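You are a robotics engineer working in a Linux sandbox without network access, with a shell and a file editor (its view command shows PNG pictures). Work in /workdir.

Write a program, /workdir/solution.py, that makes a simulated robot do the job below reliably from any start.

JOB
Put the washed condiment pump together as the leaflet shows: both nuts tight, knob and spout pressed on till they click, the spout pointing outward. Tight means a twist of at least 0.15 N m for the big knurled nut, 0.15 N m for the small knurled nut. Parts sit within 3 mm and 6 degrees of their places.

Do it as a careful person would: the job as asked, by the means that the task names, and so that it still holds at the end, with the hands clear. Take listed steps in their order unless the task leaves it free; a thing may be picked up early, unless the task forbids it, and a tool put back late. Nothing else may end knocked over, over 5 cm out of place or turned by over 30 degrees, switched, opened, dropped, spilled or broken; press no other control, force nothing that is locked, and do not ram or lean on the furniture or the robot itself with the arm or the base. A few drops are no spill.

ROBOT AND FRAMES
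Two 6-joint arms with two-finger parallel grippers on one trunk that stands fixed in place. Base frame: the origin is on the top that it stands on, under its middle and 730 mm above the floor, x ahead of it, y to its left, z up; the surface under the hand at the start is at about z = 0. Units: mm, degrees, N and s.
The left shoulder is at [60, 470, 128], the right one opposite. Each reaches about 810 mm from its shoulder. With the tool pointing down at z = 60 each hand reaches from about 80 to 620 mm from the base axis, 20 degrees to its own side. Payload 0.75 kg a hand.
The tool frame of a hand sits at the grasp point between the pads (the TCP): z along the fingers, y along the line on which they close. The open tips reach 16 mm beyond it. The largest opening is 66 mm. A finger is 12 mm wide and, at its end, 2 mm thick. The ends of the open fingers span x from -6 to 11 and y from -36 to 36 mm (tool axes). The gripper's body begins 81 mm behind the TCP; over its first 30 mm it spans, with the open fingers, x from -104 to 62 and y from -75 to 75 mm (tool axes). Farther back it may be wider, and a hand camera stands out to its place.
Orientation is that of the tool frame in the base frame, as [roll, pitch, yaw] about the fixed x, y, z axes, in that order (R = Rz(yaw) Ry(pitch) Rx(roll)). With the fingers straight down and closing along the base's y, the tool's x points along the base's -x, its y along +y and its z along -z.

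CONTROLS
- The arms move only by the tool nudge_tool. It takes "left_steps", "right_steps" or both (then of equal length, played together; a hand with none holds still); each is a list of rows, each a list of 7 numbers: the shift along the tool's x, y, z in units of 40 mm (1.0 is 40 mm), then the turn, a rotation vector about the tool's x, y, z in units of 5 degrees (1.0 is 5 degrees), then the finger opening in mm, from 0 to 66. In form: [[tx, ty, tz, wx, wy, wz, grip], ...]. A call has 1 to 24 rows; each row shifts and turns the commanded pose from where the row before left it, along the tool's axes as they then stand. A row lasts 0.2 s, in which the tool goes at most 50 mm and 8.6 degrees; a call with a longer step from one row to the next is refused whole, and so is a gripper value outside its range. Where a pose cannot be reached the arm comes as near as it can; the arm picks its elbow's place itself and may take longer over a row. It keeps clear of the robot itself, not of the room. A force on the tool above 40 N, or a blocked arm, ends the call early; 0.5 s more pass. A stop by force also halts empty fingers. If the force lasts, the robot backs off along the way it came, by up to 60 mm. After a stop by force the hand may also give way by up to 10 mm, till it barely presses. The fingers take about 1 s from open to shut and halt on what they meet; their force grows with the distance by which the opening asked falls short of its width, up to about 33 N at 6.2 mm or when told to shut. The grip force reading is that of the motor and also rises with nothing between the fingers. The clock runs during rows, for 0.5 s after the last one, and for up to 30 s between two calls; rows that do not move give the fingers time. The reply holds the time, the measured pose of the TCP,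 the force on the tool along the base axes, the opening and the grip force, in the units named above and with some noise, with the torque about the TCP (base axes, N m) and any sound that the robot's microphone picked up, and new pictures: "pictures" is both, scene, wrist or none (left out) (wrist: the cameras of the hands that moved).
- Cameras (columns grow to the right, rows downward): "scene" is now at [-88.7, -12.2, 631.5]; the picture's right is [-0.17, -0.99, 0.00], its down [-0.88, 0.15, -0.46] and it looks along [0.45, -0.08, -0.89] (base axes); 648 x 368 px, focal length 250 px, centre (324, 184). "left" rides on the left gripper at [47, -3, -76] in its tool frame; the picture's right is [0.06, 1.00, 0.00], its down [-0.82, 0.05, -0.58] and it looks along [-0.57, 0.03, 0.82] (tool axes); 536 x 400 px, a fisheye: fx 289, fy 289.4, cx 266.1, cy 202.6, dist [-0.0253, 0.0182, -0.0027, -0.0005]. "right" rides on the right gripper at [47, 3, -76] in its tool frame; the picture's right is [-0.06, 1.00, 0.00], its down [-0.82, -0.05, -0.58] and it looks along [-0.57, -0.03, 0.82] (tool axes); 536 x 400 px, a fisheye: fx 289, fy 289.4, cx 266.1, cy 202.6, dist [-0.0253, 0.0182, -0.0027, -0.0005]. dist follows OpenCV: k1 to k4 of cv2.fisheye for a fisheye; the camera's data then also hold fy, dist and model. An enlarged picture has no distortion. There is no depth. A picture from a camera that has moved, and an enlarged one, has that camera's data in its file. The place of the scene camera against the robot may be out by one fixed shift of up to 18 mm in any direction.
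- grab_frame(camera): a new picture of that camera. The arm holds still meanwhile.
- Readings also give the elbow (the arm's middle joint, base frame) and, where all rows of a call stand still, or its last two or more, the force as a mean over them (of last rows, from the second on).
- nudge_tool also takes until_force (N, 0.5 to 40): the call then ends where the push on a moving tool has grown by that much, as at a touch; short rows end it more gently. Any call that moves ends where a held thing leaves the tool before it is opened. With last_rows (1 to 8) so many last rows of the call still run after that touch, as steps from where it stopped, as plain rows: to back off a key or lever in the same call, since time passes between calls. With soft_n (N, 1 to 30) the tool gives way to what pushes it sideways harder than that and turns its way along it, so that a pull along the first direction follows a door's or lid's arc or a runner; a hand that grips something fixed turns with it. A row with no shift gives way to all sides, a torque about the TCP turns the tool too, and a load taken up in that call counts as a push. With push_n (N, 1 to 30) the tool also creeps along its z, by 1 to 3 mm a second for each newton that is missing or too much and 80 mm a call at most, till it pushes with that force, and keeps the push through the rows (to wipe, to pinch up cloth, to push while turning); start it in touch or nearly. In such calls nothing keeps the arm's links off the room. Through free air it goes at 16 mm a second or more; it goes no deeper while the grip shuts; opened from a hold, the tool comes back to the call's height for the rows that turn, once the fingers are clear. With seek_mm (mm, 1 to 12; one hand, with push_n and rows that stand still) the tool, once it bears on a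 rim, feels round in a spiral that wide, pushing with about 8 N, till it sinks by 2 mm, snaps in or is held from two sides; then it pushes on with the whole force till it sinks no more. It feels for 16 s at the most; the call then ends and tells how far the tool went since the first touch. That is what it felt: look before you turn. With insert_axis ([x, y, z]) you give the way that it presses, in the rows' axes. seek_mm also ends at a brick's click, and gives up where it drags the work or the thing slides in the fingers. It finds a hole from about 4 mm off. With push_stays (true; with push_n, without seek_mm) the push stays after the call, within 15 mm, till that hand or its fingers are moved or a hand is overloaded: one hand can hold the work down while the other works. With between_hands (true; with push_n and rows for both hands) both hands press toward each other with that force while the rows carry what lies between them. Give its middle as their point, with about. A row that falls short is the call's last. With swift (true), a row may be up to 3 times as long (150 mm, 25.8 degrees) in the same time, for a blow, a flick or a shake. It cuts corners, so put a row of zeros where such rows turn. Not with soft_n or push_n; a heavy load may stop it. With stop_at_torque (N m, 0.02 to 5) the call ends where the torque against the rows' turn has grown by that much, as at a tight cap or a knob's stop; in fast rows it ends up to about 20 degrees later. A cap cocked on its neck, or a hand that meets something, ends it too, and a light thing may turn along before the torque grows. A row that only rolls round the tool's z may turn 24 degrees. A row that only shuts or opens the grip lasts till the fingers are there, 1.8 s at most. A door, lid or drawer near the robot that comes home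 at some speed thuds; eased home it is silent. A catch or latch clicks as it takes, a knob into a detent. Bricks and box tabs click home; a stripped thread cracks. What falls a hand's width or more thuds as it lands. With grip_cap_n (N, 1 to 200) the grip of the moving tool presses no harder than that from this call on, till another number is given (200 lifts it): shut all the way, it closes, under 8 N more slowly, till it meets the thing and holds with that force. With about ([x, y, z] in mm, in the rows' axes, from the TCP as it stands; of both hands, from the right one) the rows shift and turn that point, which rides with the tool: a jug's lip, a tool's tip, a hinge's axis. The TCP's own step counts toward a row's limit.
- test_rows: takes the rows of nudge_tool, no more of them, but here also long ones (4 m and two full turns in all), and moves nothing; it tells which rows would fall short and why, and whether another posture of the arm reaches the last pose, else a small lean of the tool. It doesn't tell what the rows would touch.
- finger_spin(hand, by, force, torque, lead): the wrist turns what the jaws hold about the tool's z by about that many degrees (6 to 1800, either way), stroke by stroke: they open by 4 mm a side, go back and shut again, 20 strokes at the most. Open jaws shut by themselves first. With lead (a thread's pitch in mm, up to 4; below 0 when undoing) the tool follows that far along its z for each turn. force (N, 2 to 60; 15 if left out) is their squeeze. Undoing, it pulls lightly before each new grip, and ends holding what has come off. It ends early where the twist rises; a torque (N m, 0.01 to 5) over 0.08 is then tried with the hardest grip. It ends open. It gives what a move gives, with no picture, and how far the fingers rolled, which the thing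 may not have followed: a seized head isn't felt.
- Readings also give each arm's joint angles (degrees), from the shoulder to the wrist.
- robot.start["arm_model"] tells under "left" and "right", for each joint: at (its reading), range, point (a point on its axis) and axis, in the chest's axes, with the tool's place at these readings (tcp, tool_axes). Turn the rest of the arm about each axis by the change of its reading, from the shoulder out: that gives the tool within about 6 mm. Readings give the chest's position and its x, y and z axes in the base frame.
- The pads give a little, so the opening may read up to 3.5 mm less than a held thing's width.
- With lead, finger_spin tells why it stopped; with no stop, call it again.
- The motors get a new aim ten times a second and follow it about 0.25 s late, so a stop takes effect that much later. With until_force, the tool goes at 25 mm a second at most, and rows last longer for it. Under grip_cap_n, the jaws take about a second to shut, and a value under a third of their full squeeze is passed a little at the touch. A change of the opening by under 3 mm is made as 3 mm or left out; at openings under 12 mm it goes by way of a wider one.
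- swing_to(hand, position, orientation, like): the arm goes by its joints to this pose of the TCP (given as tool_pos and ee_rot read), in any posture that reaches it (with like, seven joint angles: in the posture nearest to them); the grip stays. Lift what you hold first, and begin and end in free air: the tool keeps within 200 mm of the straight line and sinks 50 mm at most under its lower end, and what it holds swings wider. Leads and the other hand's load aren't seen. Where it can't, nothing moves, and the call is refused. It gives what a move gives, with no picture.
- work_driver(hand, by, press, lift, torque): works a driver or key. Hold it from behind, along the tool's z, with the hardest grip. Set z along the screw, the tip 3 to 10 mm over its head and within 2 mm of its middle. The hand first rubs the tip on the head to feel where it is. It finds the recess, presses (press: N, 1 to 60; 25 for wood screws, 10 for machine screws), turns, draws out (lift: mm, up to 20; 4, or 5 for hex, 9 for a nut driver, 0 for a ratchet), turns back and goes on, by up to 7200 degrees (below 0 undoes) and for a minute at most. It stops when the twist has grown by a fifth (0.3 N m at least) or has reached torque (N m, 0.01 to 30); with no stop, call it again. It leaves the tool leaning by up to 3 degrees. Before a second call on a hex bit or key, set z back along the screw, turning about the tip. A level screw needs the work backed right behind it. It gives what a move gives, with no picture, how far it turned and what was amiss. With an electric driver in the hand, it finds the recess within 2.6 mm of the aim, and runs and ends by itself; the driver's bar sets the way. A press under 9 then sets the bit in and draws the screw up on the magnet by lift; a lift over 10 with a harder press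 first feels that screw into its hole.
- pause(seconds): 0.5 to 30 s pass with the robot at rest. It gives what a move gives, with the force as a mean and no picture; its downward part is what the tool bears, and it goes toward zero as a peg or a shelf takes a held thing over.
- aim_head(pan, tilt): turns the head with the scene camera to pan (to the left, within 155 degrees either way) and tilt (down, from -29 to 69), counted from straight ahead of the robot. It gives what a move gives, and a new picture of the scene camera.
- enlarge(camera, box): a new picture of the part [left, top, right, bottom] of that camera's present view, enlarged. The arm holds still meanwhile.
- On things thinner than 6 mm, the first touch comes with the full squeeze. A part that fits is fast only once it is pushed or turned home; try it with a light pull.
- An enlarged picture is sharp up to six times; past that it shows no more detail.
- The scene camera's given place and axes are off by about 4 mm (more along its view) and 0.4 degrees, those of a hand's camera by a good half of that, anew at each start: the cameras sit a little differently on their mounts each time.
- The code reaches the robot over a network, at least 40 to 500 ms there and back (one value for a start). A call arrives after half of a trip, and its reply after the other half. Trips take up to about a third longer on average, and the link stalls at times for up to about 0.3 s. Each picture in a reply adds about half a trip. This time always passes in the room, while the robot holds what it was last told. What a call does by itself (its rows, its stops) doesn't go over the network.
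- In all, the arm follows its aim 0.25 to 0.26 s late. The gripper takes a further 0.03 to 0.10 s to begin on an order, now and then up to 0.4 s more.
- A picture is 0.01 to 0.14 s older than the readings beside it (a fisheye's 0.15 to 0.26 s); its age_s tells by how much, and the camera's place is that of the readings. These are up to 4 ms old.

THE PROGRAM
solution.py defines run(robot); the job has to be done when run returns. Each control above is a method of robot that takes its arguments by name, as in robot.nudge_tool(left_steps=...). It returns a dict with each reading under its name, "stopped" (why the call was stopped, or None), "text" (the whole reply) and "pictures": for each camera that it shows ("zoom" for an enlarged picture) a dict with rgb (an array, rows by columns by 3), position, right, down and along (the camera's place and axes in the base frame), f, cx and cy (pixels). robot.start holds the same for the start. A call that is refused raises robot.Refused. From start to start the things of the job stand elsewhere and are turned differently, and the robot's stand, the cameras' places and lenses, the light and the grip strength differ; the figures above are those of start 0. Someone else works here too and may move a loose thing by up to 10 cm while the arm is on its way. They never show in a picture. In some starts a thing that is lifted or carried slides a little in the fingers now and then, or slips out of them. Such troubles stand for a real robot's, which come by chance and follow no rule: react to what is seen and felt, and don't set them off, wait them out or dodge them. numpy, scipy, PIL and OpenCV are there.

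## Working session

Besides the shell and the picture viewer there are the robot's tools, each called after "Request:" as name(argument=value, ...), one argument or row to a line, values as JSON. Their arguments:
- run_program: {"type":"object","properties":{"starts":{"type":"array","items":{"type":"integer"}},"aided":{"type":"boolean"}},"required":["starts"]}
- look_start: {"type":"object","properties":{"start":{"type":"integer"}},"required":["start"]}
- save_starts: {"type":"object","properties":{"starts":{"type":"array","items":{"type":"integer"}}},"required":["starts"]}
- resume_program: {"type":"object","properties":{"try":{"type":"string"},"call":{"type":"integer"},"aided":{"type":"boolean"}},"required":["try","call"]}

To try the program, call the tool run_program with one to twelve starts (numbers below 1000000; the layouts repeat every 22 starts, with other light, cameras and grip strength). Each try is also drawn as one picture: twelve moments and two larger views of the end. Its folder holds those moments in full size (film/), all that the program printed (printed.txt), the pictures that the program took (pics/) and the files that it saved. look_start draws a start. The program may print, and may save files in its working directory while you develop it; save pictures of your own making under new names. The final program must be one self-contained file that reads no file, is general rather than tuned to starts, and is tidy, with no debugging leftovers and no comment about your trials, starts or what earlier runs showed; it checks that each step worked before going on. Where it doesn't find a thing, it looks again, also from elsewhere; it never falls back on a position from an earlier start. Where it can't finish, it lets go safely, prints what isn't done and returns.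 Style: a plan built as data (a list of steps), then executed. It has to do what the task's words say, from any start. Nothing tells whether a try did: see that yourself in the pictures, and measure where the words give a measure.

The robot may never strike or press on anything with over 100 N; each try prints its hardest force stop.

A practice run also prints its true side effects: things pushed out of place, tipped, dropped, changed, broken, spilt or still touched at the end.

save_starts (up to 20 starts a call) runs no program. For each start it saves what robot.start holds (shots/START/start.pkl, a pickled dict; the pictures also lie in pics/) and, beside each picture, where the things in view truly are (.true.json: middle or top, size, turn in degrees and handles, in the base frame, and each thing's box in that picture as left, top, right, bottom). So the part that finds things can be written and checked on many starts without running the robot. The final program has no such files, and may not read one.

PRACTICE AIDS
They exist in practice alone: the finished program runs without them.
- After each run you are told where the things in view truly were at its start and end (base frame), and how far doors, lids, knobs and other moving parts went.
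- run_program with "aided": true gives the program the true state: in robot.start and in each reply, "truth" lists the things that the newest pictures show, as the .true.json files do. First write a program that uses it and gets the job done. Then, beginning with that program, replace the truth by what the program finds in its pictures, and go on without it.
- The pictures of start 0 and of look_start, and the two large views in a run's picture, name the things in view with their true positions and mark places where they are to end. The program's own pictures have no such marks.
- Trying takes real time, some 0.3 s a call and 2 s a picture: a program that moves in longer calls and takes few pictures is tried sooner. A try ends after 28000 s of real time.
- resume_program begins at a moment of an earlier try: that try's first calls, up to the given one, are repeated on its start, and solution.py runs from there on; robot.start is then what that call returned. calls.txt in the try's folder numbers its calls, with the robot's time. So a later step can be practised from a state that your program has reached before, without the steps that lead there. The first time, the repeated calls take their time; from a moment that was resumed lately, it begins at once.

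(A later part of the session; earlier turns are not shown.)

```bash
cd /workdir; wc -l src/*.py dev/*.py; cat src/10_geom.py src/20_shapes.py src/30_vision.py
```

```text
   102 src/10_geom.py
   276 src/20_shapes.py
   200 src/30_vision.py
    66 src/40_chain.py
    78 src/45_parts.py
   235 src/50_arm.py
    73 src/60_bench.py
   210 src/65_grasps.py
   106 src/75_eyes.py
   139 src/80_hands.py
    32 dev/arm0.py
    35 dev/base.py
     4 dev/build.py
    26 dev/dbg.py
    24 dev/known.py
    44 dev/lib.py
    95 dev/models.py
    15 dev/mont.py
    43 dev/p1.py
    75 dev/p2.py
    27 dev/p3.py
    37 dev/p4.py
    16 dev/p5.py
    11 dev/plot.py
     5 dev/t1.py
    15 dev/t10.py
    18 dev/t11.py
    38 dev/t12.py
    14 dev/t13.py
    38 dev/t14.py
    14 dev/t15.py
     5 dev/t16.py
    21 dev/t17.py
    18 dev/t18.py
    11 dev/t19.py
    19 dev/t2.py
    13 dev/t20.py
    21 dev/t21.py
     6 dev/t22.py
    13 dev/t23.py
    12 dev/t24.py
     8 dev/t25.py
    14 dev/t26.py
    19 dev/t3.py
    16 dev/t4.py
    37 dev/t5.py
     9 dev/t6.py
     4 dev/t7.py
    10 dev/t8.py
    28 dev/t9.py
    57 dev/trace.py
  2452 total
import copy
import functools
import itertools
from collections import namedtuple

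import cv2
import numpy as np
from scipy import ndimage
from scipy.linalg import block_diag
from scipy.spatial import ConvexHull, cKDTree
from scipy.spatial.transform import Rotation


class Setback(Exception):
    """A try went wrong; the message says how."""


# ---------------------------------------------------------------------------
# Geometry. Lengths are in mm, angles in degrees, poses are 4 x 4 matrices.
# ---------------------------------------------------------------------------

X, Y, Z = np.eye(3)
norm, inverse = np.linalg.norm, np.linalg.inv


def vec(*values):
    return np.array(values, float)


def unit(v):
    return v / np.maximum(norm(v, axis=-1, keepdims=True), 1e-12)


def turn(rotvec):
    return Rotation.from_rotvec(np.radians(rotvec)).as_matrix()


def rotvec_of(R):
    return np.degrees(Rotation.from_matrix(R).as_rotvec())


def angle_between(a, b):
    return np.degrees(np.arctan2(norm(np.cross(a, b)), np.dot(a, b)))


def turn_onto(a, b):
    """The shortest rotation that takes direction a to direction b."""
    return turn(unit(np.cross(a, b)) * angle_between(a, b))


def heading(degrees):
    return vec(np.cos(np.radians(degrees)), np.sin(np.radians(degrees)), 0)


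def bearing(v):
    return np.degrees(np.arctan2(v[1], v[0]))


def wrap(degrees):
    return (degrees + 180) % 360 - 180


def frame(p=(0, 0, 0), R=None):
    T = np.eye(4)
    T[:3, 3] = p
    if R is not None:
        T[:3, :3] = R
    return T


def apply(T, points):
    return np.asarray(points, float) @ T[:3, :3].T + T[:3, 3]


def shifted(T, v):
    return frame(T[:3, 3] + v, T[:3, :3])


def about(pivot, R):
    """The motion that turns space by R round a point."""
    return frame(pivot - R @ pivot, R)


def motion(x, pivot):
    """The motion given by a shift x[:3] and a rotation vector x[3:] round a point."""
    return shifted(about(pivot, turn(x[3:])), x[:3])


def difference(A, B):
    """Shift and rotation vector, in base axes, that take pose B to pose A."""
    return np.r_[A[:3, 3] - B[:3, 3], rotvec_of(A[:3, :3] @ B[:3, :3].T)]


def between(A, B, share):
    d = difference(B, A) * share
    return frame(A[:3, 3] + d[:3], turn(d[3:]) @ A[:3, :3])


def spread(*sigmas):
    return np.diag(np.square(np.array(sigmas, float)))


# ---------------------------------------------------------------------------
# Shapes. Each tells which of its edges an eye sees and which points it hides.
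# ---------------------------------------------------------------------------

SKIN = 0.2


def circle(radius, step):
    count = int(np.clip(2 * np.pi * radius / step, 10, 120))
    a = np.arange(count) * 2 * np.pi / count
    c, s, o = np.cos(a), np.sin(a), np.zeros(count)
    return np.c_[c, s, o], np.c_[-s, c, o]


def segment(a, b, step):
    count = int(np.clip(round(norm(b - a) / step), 1, 60))
    share = (np.arange(count)[:, None] + 0.5) / count
    return a + share * (b - a), np.tile(unit(b - a), (count, 1))


def joined(pieces):
    if not pieces:
        return np.zeros((0, 3)), np.zeros((0, 3))
    return tuple(np.concatenate(column) for column in zip(*pieces))


def clipped(normals, offsets, points, eye):
    """The stretch of each line of sight that lies inside a set of half-spaces."""
    height = points @ normals.T - offsets
    rate = (eye - points) @ normals.T
    rate = np.where(np.abs(rate) < 1e-9, 1e-9, rate)
    t = -height / rate
    return np.where(rate < 0, t, 0).max(1, initial=0), np.where(rate > 0, t, 1).min(1, initial=1)


class Lathe:
    """A convex turned solid. profile: (radius, height) from the foot up; rings:
    (radius, height, facing) of further circles on its top (1), foot (-1) or side (0)."""

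    def __init__(self, profile, rings=(), place=None, rims=(True, True)):
        self.profile = np.array(profile, float)
        self.rings, self.rims = rings, rims
        self.place = np.eye(4) if place is None else place
        self.back = inverse(self.place)
        d = np.diff(self.profile, axis=0)
        self.faces = np.vstack([(0, -1), unit(np.c_[d[:, 1], -d[:, 0]]), (0, 1)])
        self.radius = self.profile[:, 0].max()
        self.low, self.high = self.profile[0, 1], self.profile[-1, 1]

    def edges(self, eye, step):
        eye = apply(self.back, eye)
        pieces = []
        last = len(self.profile) - 1
        for i, (r, z) in enumerate(self.profile):
            if (i == 0 and not self.rims[0]) or (i == last and not self.rims[1]):
                continue
            out, along = circle(r, step)
            pair = self.faces[i:i + 2]
            front = np.outer(out @ eye - r, pair[:, 0]) + (eye[2] - z) * pair[:, 1] > 0
            sharp = pair[0] @ pair[1] < 0.8
            seen = front.any(1) if sharp else front[:, 0] != front[:, 1]
            pieces.append(((out * r + z * Z)[seen], along[seen]))
        for (r0, z0), (r1, z1), (nr, nz) in zip(self.profile, self.profile[1:], self.faces[1:]):
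            cosine = (r0 - nz * (eye[2] - z0) / max(nr, 1e-6)) / max(np.hypot(*eye[:2]), 1e-6)
            if abs(cosine) < 1 and np.hypot(r1 - r0, z1 - z0) > 0.4 * step:
                for side in (1, -1):
                    out = heading(bearing(eye) + side * np.degrees(np.arccos(cosine)))
                    pieces.append(segment(out * r0 + z0 * Z, out * r1 + z1 * Z, step))
        for r, z, facing in self.rings:
            out, along = circle(r, step)
            seen = np.full(len(out), (eye[2] - z) * facing > 0) if facing else out @ eye > r
            pieces.append(((out * r + z * Z)[seen], along[seen]))
        points, tangents = joined(pieces)
        return apply(self.place, points), tangents @ self.place[:3, :3].T

    def hides(self, points, eye, grow=0.0):
        points, eye = apply(self.back, points), apply(self.back, eye)
        grow -= SKIN
        t0, t1 = clipped(np.array([Z, -Z]), vec(self.high + grow, grow - self.low), points, eye)
        p, d = points[:, :2], (eye - points)[:, :2]
        a = np.maximum((d * d).sum(1), 1e-9)
        b = (p * d).sum(1)
        disc = b * b - a * ((p * p).sum(1) - (self.radius + grow) ** 2)
        root = np.sqrt(np.maximum(disc, 0))
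        return (disc > 0) & (np.maximum(t0, (-b - root) / a) < np.minimum(t1, (-b + root) / a))

    def beads(self):
        """Points that stand for the solid's surface in clearance tests."""
        heights = np.linspace(self.low, self.high, int((self.high - self.low) / 7) + 2)
        ring = circle(self.radius, 7)[0] * self.radius
        lids = [ring * share + z * Z for z in (self.low, self.high) for share in (0.5,) if self.radius > 10]
        return apply(self.place, np.concatenate([ring + z * Z for z in heights] + lids))


def drum(radius, low, high, **more):
    return Lathe([(radius, low), (radius, high)], **more)


def pipe(a, b, radius, **more):
    a, b = np.array(a, float), np.array(b, float)
    return drum(radius, 0, norm(b - a), place=frame(a, turn_onto(Z, b - a)), **more)


class Ball:
    def __init__(self, radius):
        self.radius, self.centre = radius, radius * Z

    def edges(self, eye, step):
        d = eye - self.centre
        sine = self.radius / norm(d)
        out, along = circle(self.radius, step)
        R = turn_onto(Z, d)
        return self.centre + self.radius * (out * np.sqrt(1 - sine ** 2) + sine * Z) @ R.T, along @ R.T

    def hides(self, points, eye, grow=0.0):
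        d = unit(eye - points)
        ahead = np.maximum(((self.centre - points) * d).sum(1), 0)
        return norm(points + ahead[:, None] * d - self.centre, axis=1) < self.radius + grow - SKIN

    def beads(self):
        return np.vstack([circle(self.radius, 7)[0] * self.radius + self.centre, 0 * Z, 2 * self.centre])


class Slab:
    """An upright prism on a convex outline (anticlockwise); holes: (x, y, radius)."""

    def __init__(self, outline, low, high, holes=()):
        self.corners = np.c_[np.array(outline, float), np.zeros(len(outline))]
        self.ends = np.roll(self.corners, -1, axis=0)
        self.sides = unit(np.cross(self.ends - self.corners, Z))
        self.low, self.high, self.holes = low, high, holes
        self.normals = np.vstack([self.sides, Z, -Z])
        self.offsets = np.r_[(self.sides * self.corners).sum(1), high, -low]

    def edges(self, eye, step):
        pieces = []
        front = self.normals @ eye > self.offsets
        for z, face in ((self.high, front[-2]), (self.low, front[-1])):
            for a, b, side in zip(self.corners, self.ends, front):
                if face or side:
                    pieces.append(segment(a + z * Z, b + z * Z, step))
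            for x, y, r in self.holes:
                out, along = circle(r, step)
                rim = out * r + (x, y, z)
                seen = ~self.hides(rim, eye)
                pieces.append((rim[seen], along[seen]))
        return joined(pieces)

    def hides(self, points, eye, grow=0.0):
        t0, t1 = clipped(self.normals, self.offsets + grow - SKIN, points, eye)
        hidden = t0 < t1
        for x, y, r in self.holes:
            off = [norm((points + t[:, None] * (eye - points))[:, :2] - (x, y), axis=1) for t in (t0, t1)]
            hidden &= np.maximum(*off) > r - grow + SKIN
        return hidden

    def beads(self):
        rim = np.concatenate([segment(a, b, 7)[0] for a, b in zip(self.corners, self.ends)])
        grid = np.array(list(itertools.product(*map(np.arange, rim.min(0)[:2], rim.max(0)[:2], (9, 9)), [0])))
        inner = grid[(grid @ self.sides.T < self.offsets[:-2] - 3).all(1)]
        for x, y, r in self.holes:
            inner = inner[norm(inner - (x, y, 0), axis=1) > r]
        return np.concatenate([inner + self.high * Z, rim + self.high * Z, rim + self.low * Z])


class Hull:
    """The convex hull of some corners."""

    def __init__(self, corners):
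        self.corners = np.array(corners, float)
        hull = ConvexHull(self.corners)
        self.normals, self.offsets = hull.equations[:, :3], -hull.equations[:, 3]
        self.creases = [(i, j, np.intersect1d(hull.simplices[i], hull.simplices[j]))
                        for i, row in enumerate(hull.neighbors) for j in row if i < j]

    def edges(self, eye, step):
        front = self.normals @ eye > self.offsets
        return joined([segment(*self.corners[ends], step) for i, j, ends in self.creases if front[i] != front[j]])

    def hides(self, points, eye, grow=0.0):
        t0, t1 = clipped(self.normals, self.offsets + grow - SKIN, points, eye)
        return t0 < t1

    def beads(self):
        return self.corners


def block(*spans):
    return Hull(list(itertools.product(*spans)))


class Coil:
    """A round wire wound through the given heights, so many of them to a turn."""

    def __init__(self, radius, wire, heights, per_turn):
        self.wire, self.heights = wire, heights
        self.turns = np.arange(len(heights)) / per_turn
        self.path = np.c_[radius * np.cos(2 * np.pi * self.turns), radius * np.sin(2 * np.pi * self.turns), heights]
        self.along = unit(np.gradient(self.path, axis=0))
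        self.envelope = drum(radius + wire, heights[0] - wire, heights[-1] + wire)

    def edges(self, eye, step):
        every = max(1, int(step / 1.5))
        path, along = (np.tile(values[::every], (2, 1)) for values in (self.path, self.along))
        way = eye - path
        points = path + self.wire * unit(np.cross(along, way)) * np.repeat((1, -1), len(path) // 2)[:, None]
        ahead = -2 * (path * way)[:, :2].sum(1) / np.maximum((way[:, :2] ** 2).sum(1), 1e-9)
        crossing = points + ahead[:, None] * way
        turns = (np.arctan2(crossing[:, 1], crossing[:, 0]) / (2 * np.pi) % 1)[:, None] + np.arange(self.turns[-1])
        gap = np.abs(np.interp(turns, self.turns, self.heights) - crossing[:, 2:]).min(1)
        seen = (ahead < 0) | (gap * norm(unit(way)[:, :2], axis=1) > self.wire)
        return points[seen], along[seen]

    def hides(self, points, eye, grow=0.0):
        return self.envelope.hides(points, eye, grow)

    def beads(self):
        return self.envelope.beads()


def oblong(length, width, corner=0.0):
    outline = []
    for quarter, (sx, sy) in enumerate(((1, 1), (-1, 1), (-1, -1), (1, -1))):
        centre = vec(sx * (length / 2 - corner), sy * (width / 2 - corner))
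        for a in np.linspace(0, 90, 6) if corner else (0,):
            outline.append(centre + corner * heading(90 * quarter + a)[:2])
    return outline


class Thing:
    """Shapes at a pose in the base frame. doubt is the pose's covariance round its middle."""

    def __init__(self, name, shapes, T=None):
        self.name, self.shapes = name, shapes
        self.T = np.eye(4) if T is None else T
        self.doubt = spread(1, 1, 1, 1, 1, 1)
        self.cloud = np.concatenate([shape.beads() for shape in shapes])
        self.centre = (self.cloud.min(0) + self.cloud.max(0)) / 2
        self.radius = norm(self.cloud - self.centre, axis=1).max()

    @property
    def middle(self):
        return apply(self.T, self.centre)

    @property
    def axis(self):
        return self.T[:3, 2]

    def at(self, T):
        other = copy.copy(self)
        other.T = T
        return other

    def moved(self, move):
        return self.at(move @ self.T)

    def beads(self):
        return apply(self.T, self.cloud)

    def edges(self, eye, step):
        eye = apply(inverse(self.T), eye)
        pieces = [shape.edges(eye, step) for shape in self.shapes]
        points, tangents = joined(pieces)
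        if len(pieces) > 1:
            owner = np.repeat(np.arange(len(pieces)), [len(piece[0]) for piece in pieces])
            hidden = np.any([shape.hides(points, eye) & (owner != i) for i, shape in enumerate(self.shapes)], axis=0)
            points, tangents = points[~hidden], tangents[~hidden]
        return apply(self.T, points), tangents @ self.T[:3, :3].T

    def hides(self, points, eye, grow=0.0):
        hidden = norm(np.cross(self.middle - eye, unit(points - eye)), axis=1) < self.radius + grow + 2
        if hidden.any():
            back = inverse(self.T)
            points, eye = apply(back, points[hidden]), apply(back, eye)
            hidden[hidden] = np.any([shape.hides(points, eye, grow) for shape in self.shapes], axis=0)
        return hidden
# ---------------------------------------------------------------------------
# Pictures, and fitting shapes to their edges.
# ---------------------------------------------------------------------------

Fit = namedtuple("Fit", "move share count information")


def doubled(normals):
    return np.c_[normals[:, 0] ** 2 - normals[:, 1] ** 2, 2 * normals.prod(1)].astype(np.float32)


class View:
    """A picture with its lens and its camera's pose."""

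    def __init__(self, picture, T=None):
        self.image = cv2.GaussianBlur(picture["rgb"].astype(np.float32), (0, 0), 0.8)
        self.size = vec(*self.image.shape[1::-1])
        self.focal = vec(picture["f"], picture.get("fy", picture["f"]))
        self.centre = vec(picture["cx"], picture["cy"]) - 0.5
        self.dist = picture.get("dist")
        axes = np.c_[picture["right"], picture["down"], picture["along"]]
        self.told = frame(picture["position"], Rotation.from_matrix(axes).as_matrix())
        self.T = self.told if T is None else T
        self.fields = {}

    @property
    def eye(self):
        return self.T[:3, 3]

    def project(self, points):
        p = (np.atleast_2d(points) - self.eye) @ self.T[:3, :3]
        if self.dist is None:
            return p[:, :2] / np.maximum(p[:, 2:], 1e-3) * self.focal + self.centre
        r = np.maximum(norm(p[:, :2], axis=1), 1e-9)
        theta = np.arctan2(r, p[:, 2])
        bent = theta * np.polyval([*self.dist[::-1], 1], np.minimum(theta, 1.3) ** 2)
        return p[:, :2] * (bent / r)[:, None] * self.focal + self.centre

    def rays(self, pixels):
        p = (np.atleast_2d(pixels) - self.centre) / self.focal
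        if self.dist is not None:
            bent = theta = np.maximum(norm(p, axis=1), 1e-9)
            for _ in range(4):
                theta = bent / np.polyval([*self.dist[::-1], 1], theta ** 2)
            p = p * (np.tan(theta) / bent)[:, None]
        return unit(np.c_[p, np.ones(len(p))]) @ self.T[:3, :3].T

    def on_level(self, pixels, z):
        d = self.rays(pixels)
        return self.eye + d * ((z - self.eye[2]) / np.minimum(d[:, 2], -1e-3))[:, None]

    def scale(self, point):
        """Pixels per mm at a point."""
        return self.focal[0] / norm(point - self.eye)

    def inside(self, pixels, margin=3):
        return ((pixels >= margin) & (pixels <= self.size - 1 - margin)).all(1)

    def sample(self, pixels, image=None):
        grid = np.atleast_3d(pixels).astype(np.float32) if pixels.ndim > 2 else pixels[None].astype(np.float32)
        values = cv2.remap(self.image if image is None else image, grid, None, cv2.INTER_LINEAR,
                           borderMode=cv2.BORDER_REPLICATE)
        return values if pixels.ndim > 2 else values[0]

    def outline(self, things, hiders=(), spacing=4.0):
        """Visible edge points of the things: in space, in the picture, and their normals there."""
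        pieces = []
        for thing in things:
            points, tangents = thing.edges(self.eye, spacing / self.scale(thing.T[:3, 3]))
            seen = self.inside(self.project(points))
            for other in things:
                if other is not thing:
                    seen &= ~other.hides(points, self.eye)
            for other in hiders:
                seen &= ~other.hides(points, self.eye, 1.0)
            pieces.append((points[seen], tangents[seen]))
        points, tangents = joined(pieces)
        pixels = self.project(points)
        along = self.project(points + 0.1 * tangents) - pixels
        return points, pixels, unit(along)[:, ::-1] * (1, -1)

    def seek_edges(self, pixels, normals, reach):
        """For each point the way along its normal to the likeliest edge, and that edge's weight."""
        k = np.arange(-reach - 1.5, reach + 1.6, 0.5)
        line = pixels[:, None] + k[None, :, None] * normals[:, None]
        aside = (normals[:, ::-1] * (1.5, -1.5))[:, None]
        strips = [self.sample(line + s * aside) for s in (-1, 0, 1)]
        profile = sum(strips) / 3
        slope = norm(profile[:, 4:] - profile[:, :-4], axis=2) / 2
        sideways = norm(strips[2] - strips[0], axis=2)[:, 3:-3] / 3
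        before, here, after = slope[:, :-2], slope[:, 1:-1], slope[:, 2:]
        strength = here / (here + 8.0) * ((here > before) & (here >= after) & (here > 2 * sideways) & (here > 2))
        k = k[3:-3]
        best = np.argmax(strength * np.exp(-0.5 * (k / reach) ** 2), axis=1)
        pick = np.arange(len(pixels)), best
        curve = np.minimum(before[pick] - 2 * here[pick] + after[pick], -1e-6)
        return k[best] + 0.25 * (before[pick] - after[pick]) / curve, strength[pick]

    def field(self, blur):
        """Edge direction (doubled angle) times strength, spread by a blur."""
        if not self.fields:
            gx, gy = (cv2.Sobel(self.image, cv2.CV_32F, *d, scale=1 / 8) for d in ((1, 0), (0, 1)))
            a, b = (gx * gx - gy * gy).sum(2), 2 * (gx * gy).sum(2)
            power = np.hypot(a, b) + 1e-6
            slope, half = np.sqrt(power), np.arctan2(b, a) / 2
            here = np.dstack(np.meshgrid(np.arange(self.size[0]), np.arange(self.size[1])))
            step = np.dstack([np.cos(half), np.sin(half)])
            crest = (slope >= self.sample(here + step, slope)) & (slope > self.sample(here - step, slope))
            weight = crest * power / (power + 36.0) * (slope > 2.5)
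            self.fields[0] = (np.dstack([a, b]) * (weight / power)[..., None]).astype(np.float32)
        if blur not in self.fields:
            wide = cv2.GaussianBlur(self.fields[0], (0, 0), blur) * (2.5 * blur)
            self.fields[blur] = wide / np.maximum(norm(wide, axis=2, keepdims=True), 1)
        return self.fields[blur]

    def slide(self, pixels, normals, reach, blur=1.5):
        """How well an outline lies on edges for each shift within reach: (scores, shifts)."""
        field, stride = self.field(blur), max(1, int(blur))
        reach = int(reach / stride + 1) * stride
        spots = np.round(pixels).astype(int)
        low, high = spots.min(0) - reach, spots.max(0) + reach + 1
        patch = np.zeros((*(high - low)[::-1], 2), np.float32)
        a, b = np.maximum(low, 0), np.minimum(high, self.size.astype(int))
        patch[a[1] - low[1]:b[1] - low[1], a[0] - low[0]:b[0] - low[0]] = field[a[1]:b[1], a[0]:b[0]]
        k = np.arange(-reach, reach + 1, stride)
        total = np.zeros((len(k), len(k), 2), np.float32)
        for (u, v), d in zip(spots - low - reach, doubled(normals)):
            total += patch[v:v + 2 * reach + 1:stride, u:u + 2 * reach + 1:stride] * d
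        return total.sum(2) / len(spots), np.dstack(np.meshgrid(k, k))

    def agreement(self, things, hiders=(), blur=1.5):
        """How well the things' outline lies on edges, from about 0 to 1."""
        _, pixels, normals = self.outline(things, hiders)
        if len(pixels) < 8:
            return 0.0
        return float((self.sample(pixels, self.field(blur)) * doubled(normals)).sum(1).mean())

    def best_shift(self, things, reach, hiders=(), blur=1.5):
        """The shift in the picture that lays the things' outline best on edges, and its score."""
        _, pixels, normals = self.outline(things, hiders, 5.0)
        if len(pixels) < 8:
            return np.zeros(2), 0.0
        scores, shifts = self.slide(pixels, normals, reach, blur)
        best = np.unravel_index(np.argmax(scores), scores.shape)
        return shifts[best].astype(float), float(scores[best])


def fit(things, view, pivot, doubt, start=None, hiders=(), reaches=(6, 4, 3, 2, 1.5, 1.5)):
    """The common motion of the things that lays their edges on those in the view.

    doubt is the covariance, before looking, of the shift and of the turn round the pivot. The things
    may also look a little too large or small, so their size tells only roughly how far off they are."""
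    prior = block_diag(inverse(doubt), 1 / 0.15 ** 2)
    x = np.zeros(6) if start is None else np.array(start, float)
    result = Fit(motion(x, pivot), 0.0, 0, np.zeros((6, 6)))
    for reach in reaches:
        move = motion(x, pivot)
        points, pixels, normals = view.outline([thing.moved(move) for thing in things], hiders)
        if len(points) < 4:
            return result
        slopes = np.stack([((view.project(points + 0.01 * e) - pixels) * normals).sum(1) * 100 for e in (X, Y, Z)], 1)
        spokes = points - points.mean(0)
        J = np.c_[slopes, np.radians(np.cross(points - pivot - x[:3], slopes)),
                  (slopes * spokes).sum(1) / np.sqrt((spokes ** 2).sum(1).mean())]
        blur = np.maximum(0.25 * norm(slopes, axis=1), 1)
        gap, strength = view.seek_edges(pixels, normals, max(reach, 1.5 * np.median(blur)))
        step = np.zeros(7)
        trust = min(1.0, 60 / len(gap)) / (0.35 * blur) ** 2
        for _ in range(6):
            weight = trust * strength / (1 + ((gap - J @ step) / np.maximum(0.25 * reach + 0.1, 0.5 * blur)) ** 2) ** 1.5
            total = J.T @ (J * weight[:, None]) + prior
            step = np.linalg.solve(total, J.T @ (weight * gap) - prior[:, :6] @ x)
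        x = np.r_[x[:3] + step[:3], rotvec_of(turn(step[3:6]) @ turn(x[3:]))]
        share = np.mean((strength > 0) & (np.abs(gap - J @ step) < blur))
        information = (total - prior - np.outer(total[6], total[6]) / total[6, 6])[:6, :6]
        result = Fit(motion(x, pivot), float(share), len(gap), information)
    return result


def sight(things, view, pivot, doubt, hiders=(), rolls=(0,)):
    """Like fit, but it first searches the picture as widely as the doubt asks for."""
    points, pixels, _ = view.outline(things, hiders)
    if len(points) < 8:
        return Fit(np.eye(4), 0.0, 0, np.zeros((6, 6)))
    spot = points[np.argmin(norm(pixels - pixels.mean(0), axis=1))]
    J = np.transpose([view.project(apply(motion(0.01 * e, pivot), spot))[0] - view.project(spot)[0]
                      for e in np.eye(6)]) * 100
    scatter = J @ doubt @ J.T + 0.01 * np.eye(2)
    reach = min(3 * np.sqrt(np.linalg.eigvalsh(scatter)[-1]), 120)
    trials = []
    for roll in rolls:
        spun = about(view.eye, turn(unit(spot - view.eye) * roll))
        shift, score = view.best_shift([thing.moved(spun) for thing in things], reach, hiders, 3 if reach > 25 else 1.5)
        trials.append((score, motion(doubt @ J.T @ np.linalg.solve(scatter, shift), pivot) @ spun))
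    move = max(trials, key=lambda trial: trial[0])[1]
    start = np.r_[apply(move, pivot) - pivot, rotvec_of(move[:3, :3])]
    reaches = [r for r in (12, 9, 6, 4) if r < reach / 3] + [3, 2, 1.5, 1.5]
    return fit(things, view, pivot, doubt, start, hiders, reaches)
```

```bash
cd /workdir; cat src/40_chain.py src/45_parts.py src/50_arm.py
```

```text
# ---------------------------------------------------------------------------
# Kinematics of an arm: waist, shoulder, elbow, forearm roll, wrist, wrist roll.
# ---------------------------------------------------------------------------

JOINTS = [0, 1, 3, 4, 5, 6]
JOINT_AXES = np.array([Z, Y, Y, Z, Y, Z])
DOWN = np.diag([-1.0, 1.0, -1.0])


def hinge(axis, degrees):
    c, s = np.cos(np.radians(degrees)), np.sin(np.radians(degrees))
    return np.array([[c, -s, 0], [s, c, 0], [0, 0, 1]] if axis[2] else [[c, 0, s], [0, 1, 0], [-s, 0, c]])


class Chain:
    def __init__(self, model, chest):
        at, axes, points = (np.array(model[key], float)[JOINTS] for key in ("at", "axis", "point"))
        shoulder, elbow, wrist = points[[1, 2, 4]]
        self.signs = np.ones(6)
        R = np.eye(3)
        for j, axis in enumerate(JOINT_AXES):
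            self.signs[j] = np.sign(axes[j] @ R @ axis)
            R = R @ hinge(axis, self.signs[j] * at[j])
            if j == 1:
                upper = R.T @ (elbow - shoulder) * (1, 0, 1)
        self.shoulder = shoulder + chest[2] * Z
        self.links = np.array([0 * Z, upper, 0 * Z, norm(wrist - elbow) * Z, 0 * Z, norm(model["tcp"] - wrist) * Z])
        self.low, self.high = np.sort(np.array(model["range"])[JOINTS] * self.signs[:, None]).T

    def skeleton(self, q):
        """The joints' places and axes, and the tool's pose."""
        p, R, places, axes = self.shoulder, np.eye(3), [], []
        for axis, angle, link in zip(JOINT_AXES, q, self.links):
            R = R @ hinge(axis, angle)
            places.append(p)
            axes.append(R @ axis)
            p = p + R @ link
        return np.array(places), np.array(axes), frame(p, R)

    def pose(self, q):
        return self.skeleton(q)[2]

    def jacobian(self, q):
        places, axes, T = self.skeleton(q)
        return np.vstack([np.radians(np.cross(axes, T[:3, 3] - places)).T, axes.T])

    def postures(self, T):
        """The joint angles that reach poses with the elbow up and the wrist bent down; NaN where none do."""
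        R = T[..., :3, :3]
        w = T[..., :3, 3] - R @ self.links[5] - self.shoulder
        a, b, c = norm(self.links[1]), self.links[3, 2], norm(w, axis=-1)
        c = np.where((c > abs(a - b) + 20) & (c < a + b - 2), c, np.nan)
        waist = np.arctan2(w[..., 1], w[..., 0])
        lean = np.arccos(w[..., 2] / c)
        shoulder = lean - np.arccos((a * a + c * c - b * b) / (2 * a * c)) - np.radians(angle_between(self.links[1], Z))
        fore = lean + np.arccos((b * b + c * c - a * a) / (2 * b * c))
        along = np.stack([np.sin(fore) * np.cos(waist), np.sin(fore) * np.sin(waist), np.cos(fore)], axis=-1)
        side = np.stack([-np.sin(waist), np.cos(waist), 0 * waist], axis=-1)
        R = np.stack([np.cross(side, along), side, along], axis=-2) @ R
        roll, spin = np.arctan2(R[..., 1, 2], R[..., 0, 2]), np.arctan2(R[..., 2, 1], -R[..., 2, 0])
        bend = np.arccos(np.clip(R[..., 2, 2], -1, 1))
        return np.degrees(np.stack([waist, shoulder, fore - shoulder, roll, bend, spin], axis=-1))

    def room(self, q):
        """Degrees left to the nearest joint limit."""
        return np.minimum(q - self.low, self.high - q).min(-1)
# ---------------------------------------------------------------------------
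# The pump's parts and what stands round them. A part's origin is the middle of
# its foot as it sits in the pump; the spout and the riser point along x.
# ---------------------------------------------------------------------------

BARREL, RISER = vec(-33, 0, 0), vec(37, 0, 0)


def fillet(radius, height, size, top):
    """The profile of a rounded rim."""
    angles = np.radians((90, 60, 30, 0) if top else (0, 30, 60, 90))
    return [(radius - size + size * np.sin(a), height + (-size if top else size) * (1 - np.cos(a))) for a in angles]


def spout_shapes():
    path = [(13.5, 0, 27.4), (44.5, 0, 31.3), (53.5, 0, 27.6), (63.6, 0, 15.2)]
    cap = Lathe([(14.5, 0), *fillet(14.5, 36, 2.5, True)], rings=[(11.3, 0, -1)])
    return [cap] + [pipe(a, b, 5.4, rims=(False, b is path[-1])) for a, b in zip(path, path[1:])]


def rests(*ways):
    """Rotations in which a thing may lie: each way is (spin, pitch, step between yaws)."""
    return [turn(Z * yaw) @ turn(Y * pitch) @ turn(Z * spin)
            for spin, pitch, step in ways for yaw in range(0, 360, step)]


STANDING, INVERTED, LYING = (0, 0, 360), (0, 180, 360), (0, 90, 20)
Kind = namedtuple("Kind", "thing tone rests steady")


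def kind(name, shapes, tone, ways, steady=(STANDING,)):
    """ways: how the thing may be found; steady: how it may be set down."""
    return name, Kind(Thing(name, shapes), tone, rests(*ways), rests(*steady))


COLLAR = [drum(12, 0, 15, rings=[(6.3, 15, 1), (6.3, 0, -1)])]
KINDS = dict([
    kind("body", [Slab(oblong(134.4, 74.5, 18), 0, 17.8),
                  drum(20.9, 17.8, 85, place=frame(BARREL)),
                  drum(18, 85, 107, rings=[(15.3, 107, 1)], place=frame(BARREL)),
                  drum(13.9, 17.8, 85, place=frame(RISER)),
                  drum(11, 85, 128, rings=[(7.6, 128, 1)], place=frame(RISER))], None, [(0, 0, 10)]),
    kind("cover plate", [Slab(oblong(148, 58), 0, 8, holes=[(BARREL[0], 0, 18.9), (RISER[0], 0, 11.8)])],
         "black", [(0, 0, 6)], [(0, 0, 45)]),
    kind("inlet ball", [Ball(9.5)], "white", [STANDING]),
    kind("outlet ball", [Ball(7)], "red", [STANDING]),
    kind("first collar", COLLAR, "yellow", [STANDING, (0, 26, 45), (0, 90, 30)]),
    kind("second collar", COLLAR, "yellow", [STANDING, (0, 26, 45), (0, 90, 30)]),
    kind("knob", [Lathe(fillet(18.8, 12.2, 2.7, False) + fillet(18.8, 26, 2.7, True)),
                  drum(10.8, 0, 12.2, rings=[(6.1, 0, -1)], rims=(True, False))],
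         "black", [STANDING, INVERTED, LYING, (0, 22, 60), (0, 55, 30)], [STANDING, (0, 90, 45)]),
    kind("big nut", [drum(23.5, 0, 21, rings=[(6.3, 21, 1), (18.4, 0, -1)])],
         None, [STANDING, INVERTED, (0, 13, 60), (0, 90, 30)]),
    kind("small nut", [drum(16.5, 0, 14, rings=[(11.4, 14, 1), (11.4, 0, -1)])],
         None, [STANDING, (0, 18, 60), (0, 90, 30)]),
    kind("plunger", [Lathe([(14, 0), (14.9, 1), (14.9, 16.3)], rings=[(14.9, 6, 0), (14.9, 9.6, 0)]),
                     Lathe([(5.9, 16.3), (5.9, 96.5), (4.9, 97.5)])], "white", [STANDING, (0, 96.3, 10)],
         [STANDING, (0, 96.3, 45)]),
    kind("spout", spout_shapes(), None, [(0, 0, 15), (0, 178, 12), (82, 90, 12), (-82, 90, 12)],
         [(82, 90, 45), (-82, 90, 45), (0, 178, 45)]),
    kind("spring", [Coil(12.85, 1.1, np.interp(np.arange(199) / 22, (0.75, 8.25), (1.15, 56.85)), 22)], None,
         [(0, 0, 45)] + [(spin, 90, 15) for spin in (0, 90, 180, 270)], [STANDING, (0, 90, 45)]),
    kind("peg board", [Slab(oblong(169, 219), 0, 8),
                       drum(10.3, 8, 32.5, place=frame((-40, 75.3, 0))),
                       drum(9.3, 8, 25, place=frame((-45, 0.3, 0))),
                       drum(20.1, 8, 19.7, rings=[(15.9, 19.7, 1)], place=frame((40, 5.4, 0))),
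                       drum(11, 8, 10.5, rings=[(7, 10.5, 1)], place=frame((-45, -70, 0))),
                       drum(8.8, 8, 10, rings=[(5, 10, 1)], place=frame((40, -70, 0)))], "blue", [(0, 0, 3)]),
    kind("drying board", [Slab(oblong(189, 229), 0, 8)]
         + [Slab(np.array(oblong(8, 68)) + (x, 74), 8, 20) for x in (-60, 60)], "blue", [(0, 0, 3)]),
    kind("leaflet", [Slab(np.array(oblong(300, 420)) - (150, 0), -3, 0)], "white", [(0, 119.5, 3)]),
])
BOARDS = ("peg board", "drying board")
PARTS = [name for name in KINDS if name not in (*BOARDS, "leaflet")]

FOOT = Thing("trunk foot", [drum(50.3, 0, 32.6, rims=(False, True))], frame((1.8, 0.3, 0)))
POLE = Thing("trunk", [pipe((0, 0, 30), (-150, 0, 560), 30)])
ARM_BASE = Thing("arm base", [Slab([111 * heading(22.5 + 45 * k)[:2] for k in range(8)], 0, 20), drum(72, 20, 150)])


# ---------------------------------------------------------------------------
# An arm: where its tool truly is, and how to get it where it should be.
# ---------------------------------------------------------------------------

FRICTION = vec(0.14, 0.72, 0.45, 0.17, 0.22, 0.1)
JERK = vec(0.6, 0.15, 0.55, 0.2, 0.25, 0.1)
TIP = 16.5
PAD = vec(2, 0, 0)
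WIDEST = 66.0
HAND = [block((-18, 18), (-75, 75), (-100, -76)), block((-110, -60), (-28, 28), (-135, -98)),
        block((38, 62), (-14, 14), (-94, -68)), block((-62, 45), (-22, 22), (-130, -84)),
        block((-35, 35), (-32, 32), (-210, -130))]


def finger(side, opening):
    sections = ((TIP, (-4, 8.5), (0, 2.5)), (-35, (-20, 22), (2, 24)), (-52, (-25, 27), (4, 27)),
                (-78, (-20, 20), (7, 27)))
    return Hull([(x, side * (opening / 2 + u), z) for z, xs, us in sections for x in xs for u in us])


@functools.lru_cache(maxsize=None)
def jaws(opening):
    return Thing("fingers", [finger(1, opening), finger(-1, opening)])


class Link:
    """The robot's controls, and its latest readings."""

    def __init__(self, robot):
        self.robot, self.now = robot, robot.start

    def __call__(self, control, **arguments):
        reply = getattr(self.robot, control)(**arguments)
        self.now = {**self.now, **reply}
        return reply


class Arm:
    """errors holds the offsets of the joints, of the arm's base and of the camera's mount, as the
    camera has shown them so far. lag is how far the joints' aims lie from where they come to rest."""

    def __init__(self, link, side):
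        self.link, self.side = link, side
        start = link.robot.start
        self.chain = Chain(start["arm_model"][side], start["chest position"])
        self.aim = self.read_pose
        self.lag = vec(0, -0.5, -0.5, 0, 0.1, 0)
        self.grip = min(WIDEST, self.width)
        self.lens = View(start["pictures"][side])
        self.mount = inverse(self.read_pose) @ self.lens.told
        self.errors = np.zeros(18)
        self.doubt = spread(1.5, 1.5, 1.5, 3, 3, 3, 5, 5, 5, 0.3, 0.3, 0.3, 2.5, 2.5, 2.5, 0.3, 0.3, 0.3)
        self.held = None

    def reading(self, name):
        return np.array(self.link.now[f"{self.side}_{name}"], float)

    @property
    def width(self):
        return float(self.reading("width"))

    @property
    def read_pose(self):
        return frame(self.reading("tool_pos"), Rotation.from_euler("xyz", self.reading("ee_rot"), True).as_matrix())

    @property
    def q(self):
        """The joint angles, made finer by the tool's reading."""
        q = self.reading("joint angles")[JOINTS] * self.chain.signs
        weight = vec(1, 1, 1, 1.4, 1.4, 1.4) * 0.7
        J = self.chain.jacobian(q) * weight[:, None]
        return q + np.linalg.solve(J.T @ J + np.eye(6), J.T @ (difference(self.read_pose, self.chain.pose(q)) * weight))

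    def pose_at(self, q, errors=None):
        errors = self.errors if errors is None else errors
        return motion(errors[6:12], self.chain.shoulder) @ self.chain.pose(q + errors[:6])

    def camera_at(self, q, errors=None):
        errors = self.errors if errors is None else errors
        return self.pose_at(q, errors) @ self.mount @ motion(errors[12:], 0 * Z)

    @property
    def tool(self):
        return self.pose_at(self.q)

    @property
    def fingers(self):
        return jaws(round(self.width)).at(self.tool)

    @property
    def load(self):
        """The held thing, in the base frame."""
        return self.held.moved(self.tool)

    def postures(self, T):
        """The joint angles that bring the tool to poses; NaN where the arm is not at ease."""
        q = self.chain.postures(inverse(motion(self.errors[6:12], self.chain.shoulder)) @ T) - self.errors[:6]
        q[..., 5] = wrap(q[..., 5])
        easy = (self.chain.room(q) > 3) & (q[..., 2] > 30) & (np.abs(q[..., 3]) < 135) & (q[..., 4] > 12)
        return np.where(easy[..., None], q, np.nan)

    def line(self, q, T, mm=10.0):
        """Joint angles along the straight way from posture q to a pose, or None."""
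        begin = self.pose_at(q)
        way = difference(T, begin)
        count = int(max(norm(way[:3]) / mm, norm(way[3:]) / 5)) + 1
        path = self.postures(np.array([between(begin, T, (k + 1) / count) for k in range(count)]))
        return list(path) if (np.abs(np.diff([q, *path], axis=0)) < 25).all() else None

    def sweep(self, a, b, mm=30.0):
        """Joint angles along the way from one posture to another."""
        poses = [self.chain.pose(q) for q in np.linspace(a, b, 9)]
        steps = np.array([difference(*pair) for pair in zip(poses, poses[1:])])
        count = int(8 * max(norm(steps[:, :3], axis=1).max() / mm, norm(steps[:, 3:], axis=1).max() / 6)) + 1
        return list(np.linspace(a, b, count + 1)[1:])

    def send(self, rows, **options):
        for first in range(0, len(rows), 24):
            reply = self.link("nudge_tool", **{f"{self.side}_steps": rows[first:first + 24]}, **options)
            if reply["stopped"]:
                self.aim = self.read_pose
                break
        return reply

    def play(self, aims, **options):
        """Sends the tool's aim through the poses. The robot rounds the rows, so the aim is rounded too."""
        rows = []
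        for aim in aims:
            way = difference(aim, self.aim)
            for left in range(int(max(norm(way[:3]) / 48, norm(way[3:]) / 8.3)) + 1, 0, -1):
                step = inverse(self.aim) @ between(self.aim, aim, 1 / left)
                shift, twist = np.round(step[:3, 3], 1), np.round(rotvec_of(step[:3, :3]), 2)
                self.aim = self.aim @ frame(shift, turn(twist))
                rows.append([*(shift / 40).tolist(), *(twist / 5).tolist(), self.grip])
        return self.send(rows, **options)

    def follow(self, path, learn=0.4, ease=True, **options):
        """Drives the joints along a path, each aimed ahead by its friction, then takes the strain off."""
        begin = self.q
        ahead = FRICTION * np.clip(np.diff([begin, *path], axis=0) / 0.03, -1, 1)
        aims = [begin + ahead[0], *(path + ahead)] + [path[-1] + ahead[-1], path[-1]] * ease
        reply = self.play([self.chain.pose(q + self.lag) for q in aims], **options)
        if not reply["stopped"]:
            moved = np.ptp([begin, *path], axis=0) > 0.02
            self.lag = self.lag + learn * np.where(moved, 1, 0.5) * np.clip(path[-1] - self.q, -1, 1)
        return reply

    def swing(self, T):
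        angles = Rotation.from_matrix(T[:3, :3]).as_euler("xyz", True)
        self.link("swing_to", hand=self.side, position=T[:3, 3].tolist(), orientation=angles.tolist())
        self.aim = T

    def rest(self):
        self.play([self.chain.pose(self.q + self.lag)])

    def glide(self, T, mm=10.0, **options):
        path = self.line(self.q, T, mm)
        if path is None:
            raise Setback("the arm does not reach there")
        return self.follow(path, **options)

    def trace(self, poses, rows, **options):
        """Goes through poses that lie close together, in so many rows from each to the next."""
        stages = [self.q, *self.postures(np.array(poses))]
        if np.isnan(stages).any():
            raise Setback("the arm does not reach there")
        path = [q for a, b in zip(stages, stages[1:]) for q in np.linspace(a, b, rows + 1)[1:]]
        return self.follow(path, learn=0, **options)

    def inch(self, T, point=PAD, swivel=0.1, learn=0.4):
        """A small move by as few joints as will do, since each sticks and slips. What counts is a
        point in the tool's frame; swivel is the mm that a degree's turn about the vertical is worth."""
        q, tool = self.q, self.tool
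        weight = vec(1, 1, 0.6, 0.3, 0.3, swivel)
        wanted = np.r_[apply(T, point) - apply(tool, point), difference(T, tool)[3:]] * weight
        J = self.chain.jacobian(q + self.errors[:6])
        J[:3] += np.radians(np.cross(J[3:].T, tool[:3, :3] @ point)).T
        J *= weight[:, None]
        options = []
        for used in itertools.product((0, 1), repeat=6):
            step = np.linalg.solve((J * used).T @ (J * used) + 0.005 * np.eye(6), (J * used).T @ wanted)
            options.append((norm(wanted - J @ step) ** 2 + norm(JERK * used) ** 2, step))
        step = min(options, key=lambda option: option[0])[1]
        return self.follow(list(np.linspace(q, q + step, int(norm(wanted[:3]) / 1.5) + 2)[1:]), learn)

    def settle(self, T, point=PAD, mm=0.6, swivel=0.1, tries=4):
        for _ in range(tries):
            miss = np.r_[apply(T, point) - apply(self.tool, point), difference(T, self.tool)[5]]
            if norm(miss * (1, 1, 0.3, swivel)) < mm:
                break
            self.inch(T, point, swivel)

    def set_grip(self, opening, **options):
        self.grip = float(np.clip(opening, 0, WIDEST))
        return self.play([self.aim], **options)

    def roll(self, degrees, step=23.0, **options):
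        """Turns the hand about its own axis alone. Tells whether it was stopped."""
        count = int(abs(degrees) / step) + 1
        twist = round(degrees / count, 2)
        self.aim = self.aim @ frame(R=turn(Z * twist * count))
        return bool(self.send([[0, 0, 0, 0, 0, twist / 5, self.grip]] * count, **options)["stopped"])

    def view(self, around=None):
        """A picture from the hand's camera: whole, or enlarged round some points."""
        camera = self.camera_at(self.q)
        if around is None:
            return View(self.link("grab_frame", camera=self.side)["pictures"][self.side], camera)
        self.lens.T, size = camera, self.lens.size
        pixels = np.clip(self.lens.project(around), 0, size)
        half = np.clip(np.ptp(pixels, axis=0).max() / 2 + 15, 80, 150)
        middle = np.clip((pixels.min(0) + pixels.max(0)) / 2, half, size - half)
        box = [int(edge) for edge in (*(middle - half), *(middle + half))]
        return View(self.link("enlarge", camera=self.side, box=box)["pictures"]["zoom"], camera)

    def calibrate(self, view, things, hiders, rolls=(0,)):
        """Corrects the arm's errors, and the view's pose, by things whose places are known."""
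        q = self.q
        camera = self.camera_at(q)
        H = np.transpose([difference(self.camera_at(q, self.errors + 0.01 * e), camera) * 100 for e in np.eye(18)])
        lever = np.eye(6)
        lever[:3, 3:] = np.radians(np.cross(np.eye(3), view.eye - view.on_level(view.centre, 0)[0])).T
        doubt = H @ self.doubt @ H.T + spread(0.3, 0.3, 0.3, 0.08, 0.08, 0.08) \
            + lever @ spread(0.5, 0.5, 0.4, 0.15, 0.15, 0.2) @ lever.T
        found = sight(things, view, view.eye, doubt, hiders, rolls)
        if found.share < 0.55 or found.count < 60:
            return found
        shown = difference(inverse(found.move) @ camera, camera)
        gain = self.doubt @ H.T
        self.errors = self.errors + gain @ np.linalg.solve(doubt, shown)
        self.doubt = self.doubt - gain @ found.information @ np.linalg.solve(np.eye(6) + doubt @ found.information, gain.T)
        view.T = self.camera_at(q) @ inverse(camera) @ view.T
        return found
```

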